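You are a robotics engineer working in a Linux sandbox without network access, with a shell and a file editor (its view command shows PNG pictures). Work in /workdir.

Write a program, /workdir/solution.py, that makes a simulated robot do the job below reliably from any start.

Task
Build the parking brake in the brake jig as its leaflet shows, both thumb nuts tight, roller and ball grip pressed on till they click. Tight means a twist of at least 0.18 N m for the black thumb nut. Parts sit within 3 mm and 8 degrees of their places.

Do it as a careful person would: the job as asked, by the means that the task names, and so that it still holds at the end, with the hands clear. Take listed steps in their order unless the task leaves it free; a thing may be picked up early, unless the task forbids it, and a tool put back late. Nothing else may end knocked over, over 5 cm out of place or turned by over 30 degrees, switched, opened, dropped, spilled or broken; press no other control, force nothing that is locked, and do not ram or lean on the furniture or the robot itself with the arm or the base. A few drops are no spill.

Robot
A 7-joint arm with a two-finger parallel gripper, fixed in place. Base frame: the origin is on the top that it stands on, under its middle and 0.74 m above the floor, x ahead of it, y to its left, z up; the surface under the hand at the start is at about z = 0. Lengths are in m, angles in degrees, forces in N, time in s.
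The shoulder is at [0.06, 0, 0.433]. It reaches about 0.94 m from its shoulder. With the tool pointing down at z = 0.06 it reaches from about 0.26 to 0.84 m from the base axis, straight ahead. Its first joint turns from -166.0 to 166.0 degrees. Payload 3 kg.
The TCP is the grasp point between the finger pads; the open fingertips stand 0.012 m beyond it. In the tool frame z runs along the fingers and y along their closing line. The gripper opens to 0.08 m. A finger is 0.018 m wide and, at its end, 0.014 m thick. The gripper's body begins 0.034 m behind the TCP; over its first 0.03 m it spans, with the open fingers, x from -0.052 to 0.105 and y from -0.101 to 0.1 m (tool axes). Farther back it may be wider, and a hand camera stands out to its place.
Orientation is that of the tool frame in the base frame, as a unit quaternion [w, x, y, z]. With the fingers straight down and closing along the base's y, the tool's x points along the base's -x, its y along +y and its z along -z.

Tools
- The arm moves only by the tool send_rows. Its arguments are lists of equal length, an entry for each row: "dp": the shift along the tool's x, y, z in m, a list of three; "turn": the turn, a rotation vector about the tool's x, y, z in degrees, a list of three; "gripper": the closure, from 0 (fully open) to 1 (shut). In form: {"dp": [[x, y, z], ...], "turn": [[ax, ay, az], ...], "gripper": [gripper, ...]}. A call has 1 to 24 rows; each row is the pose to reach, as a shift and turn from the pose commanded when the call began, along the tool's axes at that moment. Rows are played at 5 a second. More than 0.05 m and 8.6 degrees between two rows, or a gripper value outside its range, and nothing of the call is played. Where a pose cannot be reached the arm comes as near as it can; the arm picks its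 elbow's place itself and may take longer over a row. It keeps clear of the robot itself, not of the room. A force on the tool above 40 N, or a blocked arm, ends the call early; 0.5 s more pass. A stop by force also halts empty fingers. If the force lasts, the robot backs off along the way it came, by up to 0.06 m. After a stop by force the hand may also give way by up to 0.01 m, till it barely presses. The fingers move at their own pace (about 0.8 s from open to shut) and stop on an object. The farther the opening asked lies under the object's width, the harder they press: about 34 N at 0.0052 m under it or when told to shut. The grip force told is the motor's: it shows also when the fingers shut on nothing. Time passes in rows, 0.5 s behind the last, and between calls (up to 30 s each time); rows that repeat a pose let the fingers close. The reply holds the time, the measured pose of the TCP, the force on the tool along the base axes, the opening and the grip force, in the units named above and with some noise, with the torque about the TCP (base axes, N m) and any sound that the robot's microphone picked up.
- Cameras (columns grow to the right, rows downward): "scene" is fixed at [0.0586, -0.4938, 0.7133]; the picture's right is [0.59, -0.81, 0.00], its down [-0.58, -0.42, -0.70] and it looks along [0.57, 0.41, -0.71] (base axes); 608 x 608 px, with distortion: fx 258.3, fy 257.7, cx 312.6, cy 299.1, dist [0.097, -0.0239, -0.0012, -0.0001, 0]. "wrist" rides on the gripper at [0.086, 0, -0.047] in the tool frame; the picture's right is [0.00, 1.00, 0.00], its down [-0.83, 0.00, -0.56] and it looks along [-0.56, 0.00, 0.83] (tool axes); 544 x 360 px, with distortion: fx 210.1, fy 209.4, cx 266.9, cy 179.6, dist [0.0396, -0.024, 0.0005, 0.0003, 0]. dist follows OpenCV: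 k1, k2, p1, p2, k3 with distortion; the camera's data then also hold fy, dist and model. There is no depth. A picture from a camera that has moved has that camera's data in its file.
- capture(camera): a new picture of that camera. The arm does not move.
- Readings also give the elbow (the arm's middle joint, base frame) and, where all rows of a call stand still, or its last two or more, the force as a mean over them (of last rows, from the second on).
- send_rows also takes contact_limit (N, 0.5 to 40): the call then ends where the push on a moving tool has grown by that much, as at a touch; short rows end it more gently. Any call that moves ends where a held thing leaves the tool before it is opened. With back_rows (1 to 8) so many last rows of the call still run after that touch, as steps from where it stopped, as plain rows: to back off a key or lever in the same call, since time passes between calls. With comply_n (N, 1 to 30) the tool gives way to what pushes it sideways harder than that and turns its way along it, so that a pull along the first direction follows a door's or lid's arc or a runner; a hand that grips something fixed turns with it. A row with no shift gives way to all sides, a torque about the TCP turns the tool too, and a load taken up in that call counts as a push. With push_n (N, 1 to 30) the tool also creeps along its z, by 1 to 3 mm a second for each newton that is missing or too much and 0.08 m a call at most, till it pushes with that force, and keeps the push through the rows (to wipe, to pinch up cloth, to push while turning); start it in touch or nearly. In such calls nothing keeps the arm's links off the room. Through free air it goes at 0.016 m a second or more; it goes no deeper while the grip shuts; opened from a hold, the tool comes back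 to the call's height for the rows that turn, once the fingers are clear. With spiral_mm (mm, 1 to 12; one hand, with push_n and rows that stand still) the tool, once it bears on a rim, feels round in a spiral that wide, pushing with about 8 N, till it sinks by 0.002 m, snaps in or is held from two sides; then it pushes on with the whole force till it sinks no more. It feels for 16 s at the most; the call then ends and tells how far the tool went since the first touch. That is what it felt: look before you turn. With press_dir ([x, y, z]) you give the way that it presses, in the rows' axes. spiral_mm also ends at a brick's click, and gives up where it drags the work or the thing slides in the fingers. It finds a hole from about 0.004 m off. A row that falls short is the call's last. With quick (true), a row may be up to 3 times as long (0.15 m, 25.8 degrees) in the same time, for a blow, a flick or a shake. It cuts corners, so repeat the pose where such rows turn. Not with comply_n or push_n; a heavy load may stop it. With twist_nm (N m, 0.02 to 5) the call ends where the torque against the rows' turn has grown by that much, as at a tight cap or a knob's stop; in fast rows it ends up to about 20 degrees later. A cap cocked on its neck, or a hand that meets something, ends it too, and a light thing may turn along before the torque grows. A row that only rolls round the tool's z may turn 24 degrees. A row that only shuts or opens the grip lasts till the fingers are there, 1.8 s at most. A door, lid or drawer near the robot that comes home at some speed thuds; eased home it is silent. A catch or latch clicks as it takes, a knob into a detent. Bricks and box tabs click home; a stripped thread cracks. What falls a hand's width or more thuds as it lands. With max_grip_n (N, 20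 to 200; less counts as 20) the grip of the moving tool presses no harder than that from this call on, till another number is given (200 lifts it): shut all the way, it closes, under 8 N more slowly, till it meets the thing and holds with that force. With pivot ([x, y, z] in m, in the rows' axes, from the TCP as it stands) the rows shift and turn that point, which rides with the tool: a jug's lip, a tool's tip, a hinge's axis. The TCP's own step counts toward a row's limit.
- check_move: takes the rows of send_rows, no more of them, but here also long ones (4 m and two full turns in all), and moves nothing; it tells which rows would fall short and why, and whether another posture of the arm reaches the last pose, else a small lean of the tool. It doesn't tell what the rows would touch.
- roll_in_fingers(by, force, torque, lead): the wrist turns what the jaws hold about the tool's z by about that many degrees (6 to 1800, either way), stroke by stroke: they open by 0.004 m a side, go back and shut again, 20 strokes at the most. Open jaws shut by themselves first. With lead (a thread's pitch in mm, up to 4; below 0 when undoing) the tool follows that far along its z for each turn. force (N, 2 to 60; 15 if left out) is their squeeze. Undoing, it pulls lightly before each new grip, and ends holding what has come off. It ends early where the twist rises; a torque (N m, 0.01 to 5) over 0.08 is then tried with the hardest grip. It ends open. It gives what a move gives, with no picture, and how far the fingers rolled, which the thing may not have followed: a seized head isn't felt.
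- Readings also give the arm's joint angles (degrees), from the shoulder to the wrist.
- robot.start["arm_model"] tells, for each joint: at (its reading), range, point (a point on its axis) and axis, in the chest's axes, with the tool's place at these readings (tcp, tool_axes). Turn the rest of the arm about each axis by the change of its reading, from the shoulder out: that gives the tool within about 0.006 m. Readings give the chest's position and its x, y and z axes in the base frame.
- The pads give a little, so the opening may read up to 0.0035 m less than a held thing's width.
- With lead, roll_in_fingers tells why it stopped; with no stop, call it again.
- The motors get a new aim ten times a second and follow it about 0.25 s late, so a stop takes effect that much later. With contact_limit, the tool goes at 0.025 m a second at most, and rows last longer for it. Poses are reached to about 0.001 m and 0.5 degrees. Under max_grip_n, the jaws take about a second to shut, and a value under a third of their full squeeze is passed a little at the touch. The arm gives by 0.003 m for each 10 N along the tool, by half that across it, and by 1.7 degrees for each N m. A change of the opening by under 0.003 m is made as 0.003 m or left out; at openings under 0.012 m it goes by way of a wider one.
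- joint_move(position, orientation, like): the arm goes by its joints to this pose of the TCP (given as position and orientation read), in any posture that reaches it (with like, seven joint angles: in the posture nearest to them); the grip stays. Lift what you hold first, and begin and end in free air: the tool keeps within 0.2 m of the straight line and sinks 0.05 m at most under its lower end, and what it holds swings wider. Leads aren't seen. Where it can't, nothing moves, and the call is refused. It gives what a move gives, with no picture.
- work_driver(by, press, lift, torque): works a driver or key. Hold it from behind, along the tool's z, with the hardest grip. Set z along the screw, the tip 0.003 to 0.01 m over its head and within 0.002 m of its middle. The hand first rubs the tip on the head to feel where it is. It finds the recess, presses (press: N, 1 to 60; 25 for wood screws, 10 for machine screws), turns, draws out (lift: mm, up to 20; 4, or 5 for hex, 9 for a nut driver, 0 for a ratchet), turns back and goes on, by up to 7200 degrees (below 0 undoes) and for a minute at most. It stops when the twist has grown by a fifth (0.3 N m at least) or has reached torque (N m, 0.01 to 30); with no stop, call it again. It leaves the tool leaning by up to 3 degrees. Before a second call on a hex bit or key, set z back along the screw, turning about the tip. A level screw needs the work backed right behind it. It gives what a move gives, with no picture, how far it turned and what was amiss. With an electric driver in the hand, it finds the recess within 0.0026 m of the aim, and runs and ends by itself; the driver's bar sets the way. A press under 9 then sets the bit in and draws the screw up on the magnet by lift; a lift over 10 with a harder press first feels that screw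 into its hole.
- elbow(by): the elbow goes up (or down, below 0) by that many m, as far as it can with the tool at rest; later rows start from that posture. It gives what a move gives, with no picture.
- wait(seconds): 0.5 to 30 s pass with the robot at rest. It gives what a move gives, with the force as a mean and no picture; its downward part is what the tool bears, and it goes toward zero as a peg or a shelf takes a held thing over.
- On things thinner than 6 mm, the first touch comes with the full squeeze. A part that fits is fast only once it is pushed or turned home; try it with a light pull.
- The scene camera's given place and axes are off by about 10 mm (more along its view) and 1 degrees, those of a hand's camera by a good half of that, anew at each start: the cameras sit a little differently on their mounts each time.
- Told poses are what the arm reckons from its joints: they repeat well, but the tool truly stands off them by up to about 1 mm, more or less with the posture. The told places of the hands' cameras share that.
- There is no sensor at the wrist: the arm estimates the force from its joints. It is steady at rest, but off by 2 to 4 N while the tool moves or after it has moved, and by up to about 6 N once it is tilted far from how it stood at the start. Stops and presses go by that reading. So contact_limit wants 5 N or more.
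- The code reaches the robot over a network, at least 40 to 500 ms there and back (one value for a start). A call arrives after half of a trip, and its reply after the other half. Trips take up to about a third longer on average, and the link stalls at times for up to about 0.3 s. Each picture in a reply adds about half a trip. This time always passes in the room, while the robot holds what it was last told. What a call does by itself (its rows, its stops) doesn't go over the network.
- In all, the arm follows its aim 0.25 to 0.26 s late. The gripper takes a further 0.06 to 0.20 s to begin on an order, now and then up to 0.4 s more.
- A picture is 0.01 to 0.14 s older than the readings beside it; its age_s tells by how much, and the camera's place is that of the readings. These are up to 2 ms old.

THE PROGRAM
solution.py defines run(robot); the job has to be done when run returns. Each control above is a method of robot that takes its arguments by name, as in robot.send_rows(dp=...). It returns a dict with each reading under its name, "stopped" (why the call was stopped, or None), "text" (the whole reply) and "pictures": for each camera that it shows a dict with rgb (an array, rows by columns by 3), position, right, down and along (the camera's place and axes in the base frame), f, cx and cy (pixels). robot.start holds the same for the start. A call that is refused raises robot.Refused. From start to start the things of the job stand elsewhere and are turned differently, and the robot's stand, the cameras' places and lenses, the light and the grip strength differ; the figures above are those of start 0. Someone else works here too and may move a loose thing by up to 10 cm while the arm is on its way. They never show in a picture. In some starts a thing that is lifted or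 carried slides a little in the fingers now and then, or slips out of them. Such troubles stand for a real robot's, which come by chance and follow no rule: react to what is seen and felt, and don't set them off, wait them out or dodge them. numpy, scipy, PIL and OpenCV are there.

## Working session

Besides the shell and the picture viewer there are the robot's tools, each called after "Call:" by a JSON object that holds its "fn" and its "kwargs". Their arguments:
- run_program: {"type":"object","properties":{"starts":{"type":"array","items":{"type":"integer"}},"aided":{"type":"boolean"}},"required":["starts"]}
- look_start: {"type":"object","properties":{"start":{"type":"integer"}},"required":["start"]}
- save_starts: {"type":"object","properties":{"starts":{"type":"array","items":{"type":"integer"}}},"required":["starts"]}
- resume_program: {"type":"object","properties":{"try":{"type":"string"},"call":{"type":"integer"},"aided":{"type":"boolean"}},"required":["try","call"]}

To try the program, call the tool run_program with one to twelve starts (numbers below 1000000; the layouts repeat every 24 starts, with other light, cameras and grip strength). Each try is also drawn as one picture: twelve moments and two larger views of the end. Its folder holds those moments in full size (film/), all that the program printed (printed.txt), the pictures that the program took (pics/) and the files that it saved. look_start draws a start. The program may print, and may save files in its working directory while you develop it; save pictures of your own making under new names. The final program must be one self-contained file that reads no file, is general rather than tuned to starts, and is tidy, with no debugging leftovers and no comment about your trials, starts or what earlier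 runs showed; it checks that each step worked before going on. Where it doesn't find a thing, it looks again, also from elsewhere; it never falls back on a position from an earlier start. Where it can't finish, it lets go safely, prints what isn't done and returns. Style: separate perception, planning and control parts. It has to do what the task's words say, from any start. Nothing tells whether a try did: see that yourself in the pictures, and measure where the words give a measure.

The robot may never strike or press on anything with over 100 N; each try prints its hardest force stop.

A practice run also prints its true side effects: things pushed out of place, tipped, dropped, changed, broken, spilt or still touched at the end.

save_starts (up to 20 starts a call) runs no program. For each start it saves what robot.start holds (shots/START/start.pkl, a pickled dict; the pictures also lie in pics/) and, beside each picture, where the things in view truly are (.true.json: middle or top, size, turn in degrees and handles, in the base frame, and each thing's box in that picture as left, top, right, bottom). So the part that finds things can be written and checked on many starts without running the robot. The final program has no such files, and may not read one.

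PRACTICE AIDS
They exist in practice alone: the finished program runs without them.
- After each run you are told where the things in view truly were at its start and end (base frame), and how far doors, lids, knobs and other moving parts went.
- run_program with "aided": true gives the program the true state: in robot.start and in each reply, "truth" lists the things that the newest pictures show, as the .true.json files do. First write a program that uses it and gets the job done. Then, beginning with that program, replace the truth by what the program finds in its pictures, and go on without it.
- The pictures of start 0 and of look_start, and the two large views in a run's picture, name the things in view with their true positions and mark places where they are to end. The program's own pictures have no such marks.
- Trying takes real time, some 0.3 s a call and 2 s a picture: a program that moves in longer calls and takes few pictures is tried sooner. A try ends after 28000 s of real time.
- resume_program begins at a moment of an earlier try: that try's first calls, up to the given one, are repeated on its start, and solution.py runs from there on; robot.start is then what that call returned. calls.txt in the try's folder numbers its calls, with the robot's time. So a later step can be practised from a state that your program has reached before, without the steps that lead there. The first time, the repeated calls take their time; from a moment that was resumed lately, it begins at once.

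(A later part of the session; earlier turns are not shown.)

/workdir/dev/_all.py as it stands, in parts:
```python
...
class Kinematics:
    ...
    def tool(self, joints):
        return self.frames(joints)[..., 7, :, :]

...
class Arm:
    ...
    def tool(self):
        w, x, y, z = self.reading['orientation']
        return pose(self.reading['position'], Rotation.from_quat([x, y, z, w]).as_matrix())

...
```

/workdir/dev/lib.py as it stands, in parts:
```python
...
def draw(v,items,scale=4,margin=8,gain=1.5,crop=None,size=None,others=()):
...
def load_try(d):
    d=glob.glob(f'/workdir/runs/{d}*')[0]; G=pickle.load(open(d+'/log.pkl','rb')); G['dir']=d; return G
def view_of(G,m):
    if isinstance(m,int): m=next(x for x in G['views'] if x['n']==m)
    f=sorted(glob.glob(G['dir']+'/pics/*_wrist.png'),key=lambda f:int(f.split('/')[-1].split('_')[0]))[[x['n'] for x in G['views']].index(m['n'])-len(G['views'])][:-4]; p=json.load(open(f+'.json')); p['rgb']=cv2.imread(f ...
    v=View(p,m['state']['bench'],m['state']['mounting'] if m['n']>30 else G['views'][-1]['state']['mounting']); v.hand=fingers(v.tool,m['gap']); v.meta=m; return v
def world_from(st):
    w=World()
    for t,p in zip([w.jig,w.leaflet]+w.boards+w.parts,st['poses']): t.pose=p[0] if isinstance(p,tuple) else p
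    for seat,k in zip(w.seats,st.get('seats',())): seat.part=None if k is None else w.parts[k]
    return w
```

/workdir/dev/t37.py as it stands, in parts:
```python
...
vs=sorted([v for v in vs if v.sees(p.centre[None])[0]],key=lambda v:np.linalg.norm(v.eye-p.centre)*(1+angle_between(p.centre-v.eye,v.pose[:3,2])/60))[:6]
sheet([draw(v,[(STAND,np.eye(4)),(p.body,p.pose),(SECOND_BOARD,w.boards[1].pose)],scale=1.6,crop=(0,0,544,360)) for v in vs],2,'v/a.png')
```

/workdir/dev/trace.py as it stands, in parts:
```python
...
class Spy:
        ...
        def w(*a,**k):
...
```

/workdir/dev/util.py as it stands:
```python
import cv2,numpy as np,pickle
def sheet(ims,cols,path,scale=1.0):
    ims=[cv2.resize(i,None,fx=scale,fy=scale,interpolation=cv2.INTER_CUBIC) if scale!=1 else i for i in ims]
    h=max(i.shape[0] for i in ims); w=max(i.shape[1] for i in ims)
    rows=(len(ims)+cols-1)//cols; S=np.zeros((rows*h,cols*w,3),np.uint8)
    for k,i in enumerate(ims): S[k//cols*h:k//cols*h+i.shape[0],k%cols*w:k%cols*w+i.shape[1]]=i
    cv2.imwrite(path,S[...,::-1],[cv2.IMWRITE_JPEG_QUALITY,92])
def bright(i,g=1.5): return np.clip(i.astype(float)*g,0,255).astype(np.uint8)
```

```bash
cd /workdir
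tail -3 runs/022_start96/printed.txt runs/022_start106/printed.txt | cut -c1-300; tail -2 runs/022_start96/trace.txt runs/022_start106/trace.txt; dmesg 2>/dev/null | tail -5; cat /sys/fs/cgroup/memory.events 2>/dev/null; cat /sys/fs/cgroup/memory.max /sys/fs/cgroup/memory.peak; free -m; ls -la --time-style=full-iso runs/022_start*/trace.txt runs/022_start*/film.png | awk '{print $7,$9}'; df -h /workdir | tail -1
```

```text
               total        used        free      shared  buff/cache   available
Mem:            3984         347        3642          13         227        3637
Swap:              0           0           0
00:00:00.000000000 runs/022_start100/film.png
14:42:07.007152698 runs/022_start100/trace.txt
00:00:00.000000000 runs/022_start101/film.png
15:30:04.691257875 runs/022_start101/trace.txt
00:00:00.000000000 runs/022_start102/film.png
15:32:40.151263557 runs/022_start102/trace.txt
00:00:00.000000000 runs/022_start103/film.png
15:53:29.247309210 runs/022_start103/trace.txt
00:00:00.000000000 runs/022_start104/film.png
15:31:06.791260145 runs/022_start104/trace.txt
00:00:00.000000000 runs/022_start105/film.png
15:47:12.535295442 runs/022_start105/trace.txt
00:00:00.000000000 runs/022_start106/film.png
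14:50:41.715171510 runs/022_start106/trace.txt
00:00:00.000000000 runs/022_start107/film.png
15:45:24.711291501 runs/022_start107/trace.txt
00:00:00.000000000 runs/022_start96/film.png
14:42:33.599153670 runs/022_start96/trace.txt
00:00:00.000000000 runs/022_start97/film.png
14:49:22.387168611 runs/022_start97/trace.txt
00:00:00.000000000 runs/022_start98/film.png
14:47:42.995164978 runs/022_start98/trace.txt
00:00:00.000000000 runs/022_start99/film.png
15:43:52.071288115 runs/022_start99/trace.txt
/dev/vda        252G  3.4G   78G   5% /tail: option used in invalid context -- 3
tail: option used in invalid context -- 2
cat: /sys/fs/cgroup/memory.max: No such file or directory
cat: /sys/fs/cgroup/memory.peak: No such file or directory
```

```bash
cd /workdir; cat > dev/ctx.sh <<'E'
#!/bin/bash
# ctx.sh RUN PATTERN BEFORE AFTER [MAX]
grep -v "view off" /workdir/runs/$1/trace.txt | grep -m ${5:-9} -B$3 -A$4 -E "$2" | cut -c1-${W:-260}
E
chmod +x dev/ctx.sh; dev/ctx.sh 022_start99 "arm was stopped|caught on" 4 0; echo; dev/ctx.sh 022_start101 "arm was stopped|something lies" 3 0; echo; dev/ctx.sh 022_start102 "caught on" 4 6; grep "sits link" runs/022_start99/trace.txt
```

```text
    sight [-0.28 -0.   -0.01] err[-0.63  0.2  -0.75] tilt 0/0
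    #687 in hand share 0.43 moved [-0.02  0.12 -0.88] rv[-0. -0.  0.] gap 25.2
  #687 t1646 cpu219 put_on thumb nut
    #688 joint_move {} p[456.6 291.9  92.5] F[-1.4 -0.4 -0.8] M[ 0.06 -0.14  0.17] gap0.0 stopped: the held thing left the tool; the commanded pose is now the measured one
Trying again: the arm was stopped on its way.
--
    sight [ 0.53 -0.1   0.02] err[ 0.59  0.45 -0.87] tilt 0/0
    #799 in hand share 0.45 moved [-0.05 -0.02 -1.33] rv[-0. -0.  0.] gap 25.2
  #799 t2071 cpu236 put_on thumb nut
    #801 joint_move {} p[528.1 105.4 112. ] F[-0.2 -2.6 -2.1] M[0.19 0.04 0.16] gap0.0 heard: thud / stopped: the held thing left the tool; the commanded pose is now the measured one
Trying again: the arm was stopped on its way.
--
    saw ball grip score 0.82/0.81 [  61. -241.   18.] err[-0.05  0.47 -0.98] tilt 0/0
    grip lean 0 ways 1 w 31.4 cost 0.2 q[ -4.  35.   0. 130.  -0.  15.  32.]
    sight [ 0.19  0.   -0.04] err[ 0.15  0.46 -1.02] tilt 0/0
    #955 send_rows {'contact_limit': 20} p[531.3  -5.6  55.1] F[-0.6 -0.8 -3.7] M[0.08 0.02 0.03] gap0.0 turn: [130.0, -290.0] / stopped in row 8: the held thing left the tool; the commanded pose is now the measured one
Trying again: the hand caught on something.

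    #168 in hand share 0.50 SWUNG moved [ 2.64  0.03 -2.17] rv[ -0.4 -19.6  -0.2] gap 11.2
  #168 t593 cpu136 put_aside 
    #170 joint_move {} p[ -39.2 -507.8   71.7] F[ 0.8  3.3 -1.1] M[-0.4  -0.08  0.18] gap0.0 stopped: the held thing left the tool; the commanded pose is now the measured one
Trying again: the arm was stopped on its way.
--
  #213 t699 cpu141 put_aside 
    #216 in hand share 0.33 moved [-0.03 -0.01  0.04] rv[-0.  0.  0.] gap 11.6
    #217 send_rows {'contact_limit': 9} p[ -44.7 -510.4   54.2] F[ 0.6  2.1 -1.4] M[-0.27  0.05  0.29] gap0.0 turn: [110.0, -300.0] / stopped in row 5: the held thing left the tool; the commanded pose is now the measured one
Trying again: something lies where the bush was to be put down.
--
    #485 in hand share 0.64 moved [ 0.06 -0.11 -0.11] rv[ 0.  -0.   0.4] gap 17.2
  #485 t1358 cpu175 put_on shoe arm
    #487 joint_move {} p[343.3 136.3 103.8] F[ 0.8  0.3 -1.1] M[-0.13 -0.05  0.08] gap0.0 stopped: the held thing left the tool; the commanded pose is now the measured one
Trying again: the arm was stopped on its way.
--
    #752 in hand share 0.52 moved [ 0.   -0.15 -1.17] rv[ 0.  -0.1  0. ] gap 40.6
  #752 t2012 cpu229 put_on cover
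    #754 joint_move {} p[ 283.2 -140.8   97.1] F[ 0.7  0.7 -0.4] M[-0.2  -0.09  0.23] gap0.0 stopped: the held thing left the tool; the commanded pose is now the measured one
Trying again: the arm was stopped on its way.

    saw mount score 0.71/0.26 [-179. -197.   25.] err[-0.43  0.31  0.33] tilt 0/0
    grip lean 10 ways 1 w 31.8 cost 2.8 q[ 38.  24.   3. 170.  40.  -5. -54.]
    sight [ 0.59  0.07 -0.11] err[0.15 0.37 0.22] tilt 0/0
    #231 send_rows {'contact_limit': 20} p[270.3  97.7  83.2] F[ 0.8 -0.7 -1. ] M[0.02 0.09 0.05] gap0.0 turn: [200.0, -240.0] / stopped in row 14: the held thing left the tool; the commanded pose is now the measured one
Trying again: the hand caught on something.
#231 t614 cpu150 recover 
  #232 t617 cpu150 find_again mount
    MISSED mount score 0.00/0.00  
    saw mount score 0.74/0.39 [-143. -150.   25.] err[-0.71 -0.52  0.75] tilt 0/0
#288 t715 cpu159 build_in mount
  #288 t715 cpu159 take mount mount
      sits link True share 0.73 shown 2.9 [ 0.44 -0.04  0.63] rv[0.5 0.3 0.3]
      sits link False share 0.52 shown 1.6 [-1.   -0.59  3.6 ] rv[11.   4.1  1.2]
```

```bash
cd /workdir/dev; export OMP_NUM_THREADS=1; W=200 ./ctx.sh 022_start101 "#754 joint" 0 12; cat > v1.py <<'E'
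"""v1.py TRY n1 n2 .. : views nearest to those calls with the believed world drawn"""
from lib import *
G=load_try(sys.argv[1]); ims=[]
for n in sys.argv[2:]:
    m=min(G['views'],key=lambda m:abs(m['n']-int(n))); v=view_of(G,m); w=world_from(m['state'])
    items=[(p.body,p.pose) for p in w.parts if p.pose is not None and p is not (w.parts[m['state']['held']] if m['state']['held'] is not None else None)]
    if m['state']['held'] is not None: items.append((w.parts[m['state']['held']].body,v.tool@m['state']['held_at']))
    z=float(os.environ.get('Z',1.2)); c=tuple(map(int,os.environ.get('C','0,0,544,360').split(',')))
    im=draw(v,items,scale=z,crop=c) if os.environ.get('D') else cv2.resize(bright(v.rgb[c[1]:c[3],c[0]:c[2]],1.4),None,fx=z,fy=z,interpolation=cv2.INTER_CUBIC)
    cv2.putText(im,f"{m['n']} {m['tags'][-1] if m['tags'] else ''}",(4,14),0,.5,(255,255,0),1); ims.append(im)
k=int(os.environ.get('K',2))
while len(ims)%k: ims.append(ims[0]*0)
cv2.imwrite('v/a.png',np.vstack([np.hstack(ims[i:i+k]) for i in range(0,len(ims),k)])[...,::-1])
E
C=130,60,410,300 Z=2.2 python3 v1.py 022_start101 780 784
```

```text
    #754 joint_move {} p[ 283.2 -140.8   97.1] F[ 0.7  0.7 -0.4] M[-0.2  -0.09  0.23] gap0.0 stopped: the held thing left the tool; the commanded pose is now the measured one
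Trying again: the arm was stopped on its way.
#754 t2017 cpu229 recover 
  #755 t2020 cpu229 find_again cover
    saw cover score 0.51/0.18 [ -1. -44.  17.] err[ 0.74  0.03 -0.35] tilt 0/0
#776 t2074 cpu237 build_in cover
  #776 t2074 cpu237 take cover cover
    saw cover score 0.62/0.23 [ -1. -44.  16.] err[ 0.99 -0.23 -0.48] tilt 0/0
    NO GRIP
Trying again: the hand has no room to take the cover.
#785 t2097 cpu273 recover 
#786 t2130 cpu273 build_in cover
  #786 t2130 cpu273 take cover cover
```

View /workdir/dev/v/a.png

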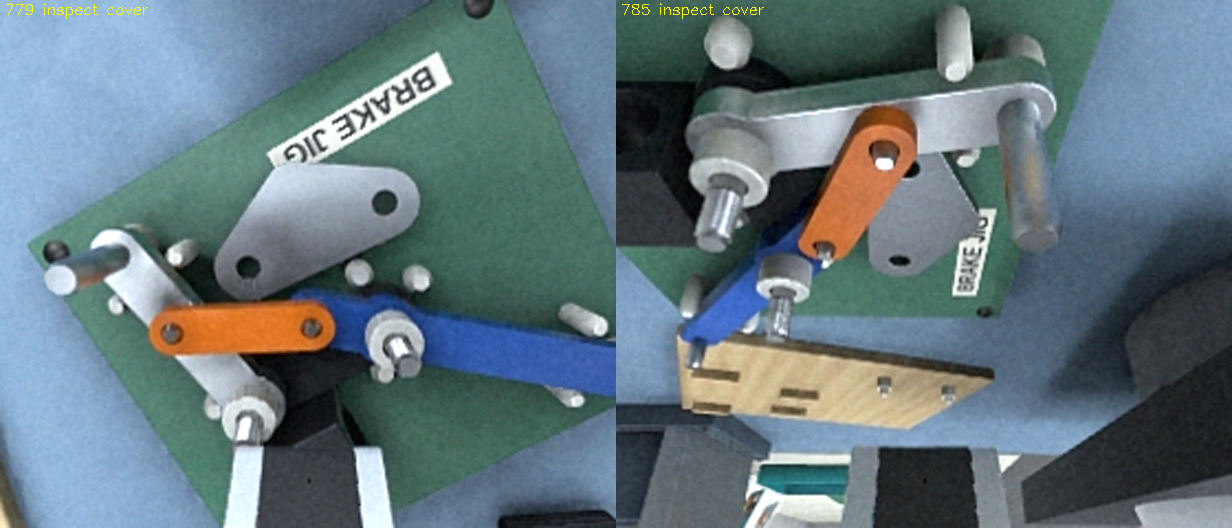

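```bash
cd /workdir; ls; ls src dev; wc -l src/*.py
```

```text
dev
pics
runs
shots
solution.py
src
start0
dev:
_all.py
ba.py
ba1.pkl
ba1.py
ba1_keep.pkl
ba2.py
ba2b.py
ba3.py
ba_014_start5.pkl
ba_015_start12.pkl
boards.pkl
cal.pkl
ctx.sh
e1.py
e2.py
e3.py
e4.py
e5.py
e6.py
e7.py
e8.py
e9.py
fake.py
fit0.py
jig.pkl
jig2.pkl
jig3.pkl
lib.py
lib0.py
m1.py
m2.py
m3.py
m4.py
m5.py
m6.py
m7.py
mk.sh
o1.txt
o2.txt
o3.txt
old_kinematics.txt
p1.py
p2.py
p3.py
p4.py
p5.py
p6.py
p7.py
plan_draw.py
r1.sh
res.py
s1.py
s2.py
s3.py
s4.py
s5.py
s6.py
s7.py
s8.py
short.py
stats.pkl
t1.py
t10.py
t11.py
t12.py
t13.py
t14.py
t15.py
t16.py
t17.py
t18.py
t19.py
t2.py
t20.py
t21.py
t22.py
t23.py
t24.py
t25.py
t26.py
t27.py
t28.py
t29.py
t3.py
t30.py
t31.py
t32.py
t33.py
t34.py
t35.py
t36.py
t37.py
t38.py
t39.py
t4.py
t5.py
t6.py
t7.py
t8.py
t9.py
trace.py
util.py
v
v1.py
w24.pkl
w25.pkl
w26.pkl
w27.pkl
w28.pkl
w29.pkl
w30.pkl
w31.pkl
w32.pkl
w33.pkl
w34.pkl
w35.pkl
w36.pkl
w37.pkl
w38.pkl
w39.pkl
w40.pkl
w41.pkl
w42.pkl
w43.pkl
w44.pkl
w45.pkl
w46.pkl
w47.pkl
w48.pkl
w49.pkl
w50.pkl
w51.pkl
w52.pkl
w53.pkl
w54.pkl
w55.pkl
w56.pkl
w57.pkl
w58.pkl
w59.pkl
w63.pkl
w65.pkl
w67.pkl
w71.pkl
w74.pkl
w75.pkl
w79.pkl
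w82.pkl

src:
a_geometry.py
b1_shapes.py
b2_seats.py
c1_views.py
c2_search.py
c3_world.py
c4_checks.py
d1_kinematics.py
d2_room.py
d3_grips.py
e1_arm.py
f1_eyes.py
f2_hands.py
g_job.py
   266 src/a_geometry.py
   151 src/b1_shapes.py
    51 src/b2_seats.py
   216 src/c1_views.py
   232 src/c2_search.py
    53 src/c3_world.py
    93 src/c4_checks.py
    93 src/d1_kinematics.py
   172 src/d2_room.py
   244 src/d3_grips.py
    87 src/e1_arm.py
   195 src/f1_eyes.py
   202 src/f2_hands.py
   119 src/g_job.py
  2174 total
```

```bash
cd /workdir; cat src/g_job.py src/f2_hands.py
```

```text
# ======================================================================================================================
# The job
# ======================================================================================================================

class Job:
    """Clears the jig and goes through the leaflet's steps, checking each one and trying again where it failed."""
    TRIES = 10

    def __init__(self, robot):
        self.station = Station(robot)
        self.handler, self.arm, self.world = Handler(self.station), self.station.arm, self.station.world
        self.home = self.arm.joints

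    def persist(self, step, *arguments):
        """Repeats a step until it tells that it is done."""
        for _ in range(self.TRIES):
            try:
                if step(*arguments):
                    return
            except Trouble as trouble:
                print(f'Trying again: {trouble}.')
                self.recover()
        raise Trouble('too many tries failed')

    def recover(self):
        """Gets the hand clear after a trouble, and seeks a part that was dropped."""
        station, where = self.station, self.arm.tool
        dropped = station.held if station.held and not self.handler.holds() else None
        if where[2, 3] < 0.13:
            self.arm.line(shifted(self.arm.aim, 0.03 * EZ), 4 * MM, contact_limit=15)
        if dropped:
            station.held = None
            station.find_again(dropped, where[:3, 3])

    def move_aside(self, part):
        if self.station.held is None:
            self.handler.take(next(iter(self.world.lying_on(part)), part))
        moved = self.station.held
        self.handler.put_aside()
        return moved is part

    def next_part(self, name):
        """The part of this name that is easiest to get at."""
        parts = [part for part in self.world.parts if part.name == name and part not in self.world.assembly()]
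        if self.station.held in parts:
            return self.station.held
        for part in parts:
            if all(other.pose is None for other in parts):
                self.station.find_again(part)
        return min(parts, key=lambda part: np.inf if part.pose is None else len(self.world.lying_on(part))
                   + abs(np.linalg.norm(part.centre[:2]) - 0.5))

    def build_in(self, seat):
        """One go at bringing a part to its seat; tells whether it sits there now."""
        station, handler, part = self.station, self.handler, self.next_part(seat.name)
        if part.pose is None:
            raise Trouble(f'the {part.name} was not found')
        in_the_way = [other for other in self.world.on_jig() + self.world.lying_on(part) if other is not part]
        if station.held not in (None, part) or (in_the_way and station.held is None):
            self.persist(self.move_aside, station.held or in_the_way[0])
            return self.build_in(seat)
        if station.held is None:
            handler.take(part, seat)
        if not handler.put_on(seat):
            handler.put_aside()
            return False
        return self.check(part, seat)

    def check(self, part, seat):
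        """Looks whether the part sits on its seat, and notes just where."""
        station, views = self.station, [self.station.view()]
        views += station.look(part.centre, (0.17, 0.2), (40, 30, 50), 1 if part.kind.round else 2, views, part)
        station.follow(views, [(part.body, part.pose)], disturbed=True)
        known, goal = self.world.shapes([part]), part.kind.likeness_near(seat.pose, part.pose)
        if not sits_at(part.kind, goal, views, known):
            raise Trouble(f'the {part.name} does not sit on its seat')
        seat.part, part.pose = part, seat.pose
        if not part.kind.round:
            part.pose = seen_in_place(part.body, seat.pose, views, known, 1 * MM)
        return True

    def look_over(self):
        """The names of the parts that show in the finished brake and don't sit on their seats."""
        station, amiss = self.station, []
        views = station.look(self.world.jig.centre + 0.03 * EZ, (0.22, 0.25), (35, 45, 25), 3)
        station.follow(views, [], disturbed=True)
        for seat in self.world.seats:
            part = seat.part
            if part.name not in ('bush', 'collar') and not sits_at(part.kind, seat.pose, views, self.world.shapes([part])):
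                amiss.append(part.name)
        return amiss

    def build(self):
        self.persist(self.station.take_stock)
        for seat in self.world.seats:
            self.persist(self.build_in, seat)
        amiss = self.look_over()
        print(f'Not sure that these still sit right: {", ".join(amiss)}.' if amiss else 'Done: the brake is built.')

    def withdraw(self):
        """Puts down what the hand still holds, and takes the arm back to where it began."""
        if self.station.held:
            self.handler.put_aside()
        return self.station.go(self.home)


def run(robot):
    job = Job(robot)
    try:
        job.build()
    except Trouble as trouble:
        left = [seat.name for seat in job.world.seats if not seat.part]
        print(f'Gave up: {trouble}. Not done: {", ".join(left) or "the last look"}.')
    try:
        job.persist(job.withdraw)
    except Trouble as trouble:
        print(f'The hand could not withdraw: {trouble}.')


# ======================================================================================================================
# Control: handling parts
# ======================================================================================================================

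class Handler:
    """Takes parts, and puts them aside or on their seats."""
    TOUCH, FIRM, PRESSES, HOVER = 7, 12, (18, 25, 33), 3 * MM
    PITCH, SNUG, TIGHT = 1.25 * MM, 0.25, 0.3
    PECKS = np.array([(0, 0), (1.1, 0), (-1.1, 0), (0, 1), (0, -1), (2.2, 0), (-2.2, 0), (1.2, 1.2), (-1.2, -1.2),
                      (1.2, -1.2), (-1.2, 1.2)]) * MM

    def __init__(self, station):
        self.station, self.arm, self.world = station, station.arm, station.world
        self.planner = Planner(station.pilot)
        self.width, self.askew = 0.0, False

    def holds(self):
        return self.arm.gap > self.width - 4.5 * MM

    def feel_to(self, tool, slow=0.015):
        """Moves the tool there, the last stretch slowly, unless it touches something; tells how far it stayed off."""
        distance = apart(self.arm.aim, tool)[0]
        far = distance > slow + 3 * MM
        if not (far and self.arm.line(blend(tool, self.arm.aim, slow / distance), 4 * MM, contact_limit=self.TOUCH + 2)):
            self.arm.line(tool, 1.5 * MM, contact_limit=self.TOUCH)
        return apart(self.arm.tool, tool)[0]

    def go_in(self, way, tool):
        """Goes back along a way out, to the tool pose; tells how far it stayed off."""
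        for stop in way[::-1]:
            if apart(self.arm.aim, stop)[0] > 5 * MM and self.arm.line(stop, 4 * MM, contact_limit=self.TOUCH + 2):
                return apart(self.arm.tool, tool)[0]
        return self.feel_to(tool)

    def go_out(self, way):
        for stop in way:
            if self.arm.line(stop, 4 * MM, contact_limit=20):
                raise Trouble('the hand caught on something')

    def sight(self, part):
        """The motion from where a part was seen to where the arm has to reach for it."""
        view, others = self.station.view(), self.world.shapes([part])
        seen = Fit([(part.body, part.pose)], [view], others, (3 * MM, 3 * MM, 0.2 * MM, 0.002, 0.002, 0.05), play=0.01 * MM)
        if seen.shown > 0.3 and (seen.share < 0.2 or np.linalg.norm(apply(seen.motion, part.centre) - part.centre) > 4 * MM):
            raise Trouble(f'the {part.name} has moved')
        part.pose = seen.pose
        return seen.motion, self.arm.tool[:3, 3] - view.tool[:3, 3]

    def take(self, part, seat=None):
        """Picks a loose part up, in a grip that suits its seat if there is one."""
        station, arm = self.station, self.arm
        station.inspect(part)
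        level = angle_between(part.pose[:3, 2], EZ) < 0.5
        reach, self.width = self.planner.taking(self.world, part, seat if level or not part.kind.round else None, arm.joints)
        if reach is None:
            raise Trouble(f'the hand has no room to take the {part.name}')
        self.planner.failures.append(reach.tool)
        held_at = inverse(reach.tool) @ part.pose
        arm.set_gap(reach.gap)
        if not station.go(reach.joints):
            raise Trouble(f'there is no free way to the {part.name}')
        motion, offset = self.sight(part)
        tool, *way = shifted(motion @ np.array([reach.tool] + reach.way), offset)
        if self.go_in(way, tool) > 2.5 * MM:
            self.go_out(way)
            raise Trouble(f'the fingers met something beside the {part.name}')
        arm.set_gap(0)
        if not self.holds() or arm.gap > self.width + 4 * MM:
            arm.set_gap(reach.gap)
            self.go_out(way)
            raise Trouble(f'the grip on the {part.name} missed')
        station.held, self.askew = part, part.kind.round and not level
        station.held_at = shifted(held_at, apply(inverse(arm.tool), tool[:3, 3]) * (1, 0, 1))
        self.go_out(way)
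        self.see_held(station.view())
        self.planner.failures.pop()

    def see_held(self, view):
        """Finds how the part lies in the fingers now; gives its pose."""
        station = self.station
        if not self.holds():
            raise Trouble(f'the {station.held.name} slipped out of the fingers')
        seen, swung = seen_in_hand(station.held.kind, view, station.held_at)
        station.held_at = inverse(view.tool) @ seen.pose
        self.askew |= swung and station.held.kind.round
        return seen.pose

    def let_go(self, reach):
        station, part = self.station, self.station.held
        self.arm.ease()
        part.pose = self.arm.tool @ station.held_at
        self.arm.set_gap(max(self.width + self.planner.LET_GO, self.arm.gap))
        station.held = None
        self.leave(reach)

    def leave(self, reach):
        self.go_out(shifted(reach.way, self.arm.aim[:3, 3] - reach.tool[:3, 3]))

    def put_aside(self):
        """Puts the held part down on the bare bench, as nearly upright as can be."""
        station, part = self.station, self.station.held
        reach = self.planner.parking(station.room(), part, station.held_at, self.width, station.spots, self.arm.joints)
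        if reach is None or not station.go(reach.joints):
            raise Trouble(f'there is no place to put the {part.name} down')
        before = station.held_at
        self.see_held(station.view())
        sag = np.subtract(*(apply(reach.tool @ held_at, part.body.corners)[:, 2].min() for held_at in (before, station.held_at)))
        if self.go_in(reach.way, shifted(reach.tool, (sag - 2 * MM) * EZ)) > 8 * MM:
            self.go_out(reach.way)
            station.spots = station.spots[np.linalg.norm((station.spots - reach.tool[:3, 3])[:, :2], axis=1) > 0.06]
            raise Trouble(f'something lies where the {part.name} was to be put down')
        self.let_go(reach)

    def line_up(self, seat):
        """Brings the held part just over its pins, by eye. Gives the tool's pose for the part to be seated, or None if
        the part sits askew in the fingers."""
        station, part = self.station, self.station.held
        for _ in range(4):
            view = station.view()
            held = self.see_held(view)
            if self.askew:
                return None
            goal = part.kind.likeness_near(station.follow([view], [(part.body, held)]) @ seat.pose, held)
            seated = shifted(goal @ inverse(station.held_at), self.arm.tool[:3, 3] - view.tool[:3, 3])
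            hover = shifted(seated, (seat.entry + self.HOVER) * EZ)
            distance, angle = apart(self.arm.aim, hover)
            if distance < 2 * MM and angle < 1:
                break
            self.arm.line(hover, 2 * MM, contact_limit=self.TOUCH)
        return seated

    def slide_on(self, seated, enough):
        """Lowers the held part till the tool is nearly there. Where it lands on a pin or a rim, it lifts and tries
        close by."""
        arm, along = self.arm, unit(seated[:3, 0] * (1, 1, 0))
        level, goals, limit = np.inf, [seated], self.TOUCH
        while goals:
            goal, lifted = goals.pop(0), shifted(arm.aim, 2 * MM * EZ * (level < np.inf))
            arm.rows([lifted, shifted(goal, (lifted[2, 3] - goal[2, 3]) * EZ)])
            arm.line(shifted(goal, -2 * MM * EZ), 1.5 * MM, contact_limit=limit)
            left, limit = arm.tool[2, 3] - seated[2, 3], self.FIRM
            if left < enough:
                return True
            if left < level - 3 * MM:
                level, goals = left, [shifted(goal, x * along + y * np.cross(EZ, along)) for x, y in self.PECKS]
        return False

    def press_on(self, seated, clicks):
        """Presses the held part home, harder and harder; tells whether it clicked."""
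        for limit in self.PRESSES:
            if self.arm.clicks == clicks:
                self.arm.line(shifted(seated, -14 * MM * EZ), 1 * MM, contact_limit=limit)
        return self.arm.clicks > clicks

    def run_down(self, seated):
        """Turns the nut down its thread till it is snug; tells whether it went all the way."""
        arm, turned = self.arm, 0
        thread = (arm.tool[2, 3] - seated[2, 3]) / self.PITCH * 360
        while turned < thread + 1800:
            left = (arm.tool[2, 3] - seated[2, 3] + 1 * MM) / self.PITCH * 360
            rolled, stopped = arm.roll(by=float(np.clip(left + 150, 450, 1800)), torque=self.SNUG,
                                       lead=self.PITCH / MM if left > 0 else 0)
            turned += max(rolled, 150)
            if stopped and 'twist' in stopped:
                return turned > 0.7 * thread
        return False

    def tighten(self):
        """Tells whether the nut took a twist that is well over the least asked for."""
        return any('twist' in (self.arm.roll(by=300, torque=torque, force=60)[1] or '')
                   for torque in (self.TIGHT, self.TIGHT, self.SNUG, 0.22))

    def screw_on(self, seated):
        """Screws the nut on and tightens it; where that fails, it is screwed off again. Tells whether it is tight."""
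        if self.run_down(seated) and self.tighten():
            return True
        for _ in range(4):
            self.arm.roll(by=-1800, lead=-self.PITCH / MM, force=40)
            if self.arm.gap < self.width + 3 * MM:
                break
        self.arm.set_gap(0)
        return False

    def put_on(self, seat):
        """Puts the held part on its seat and fixes it there; tells whether the grip allowed that."""
        station, arm, part = self.station, self.arm, self.station.held
        reach, short = self.planner.seating(station.room(), part, seat, station.held_at, self.width)
        if self.askew or reach is None or not station.go(reach.joints):
            return False
        seated, clicks = self.line_up(seat), arm.clicks
        if seated is None:
            return False
        if not (self.slide_on(shifted(seated, short * EZ), seat.stand_off)
                and (seat.fixing != 'screw' or self.screw_on(seated))
                and (seat.fixing != 'press' or self.press_on(seated, clicks))):
            self.askew = True
            self.go_out([shifted(arm.aim, (reach.way[-1][2, 3] - arm.aim[2, 3]) * EZ)])
            raise Trouble(f'the {part.name} did not go onto its seat')
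        self.let_go(reach)
        return True
```

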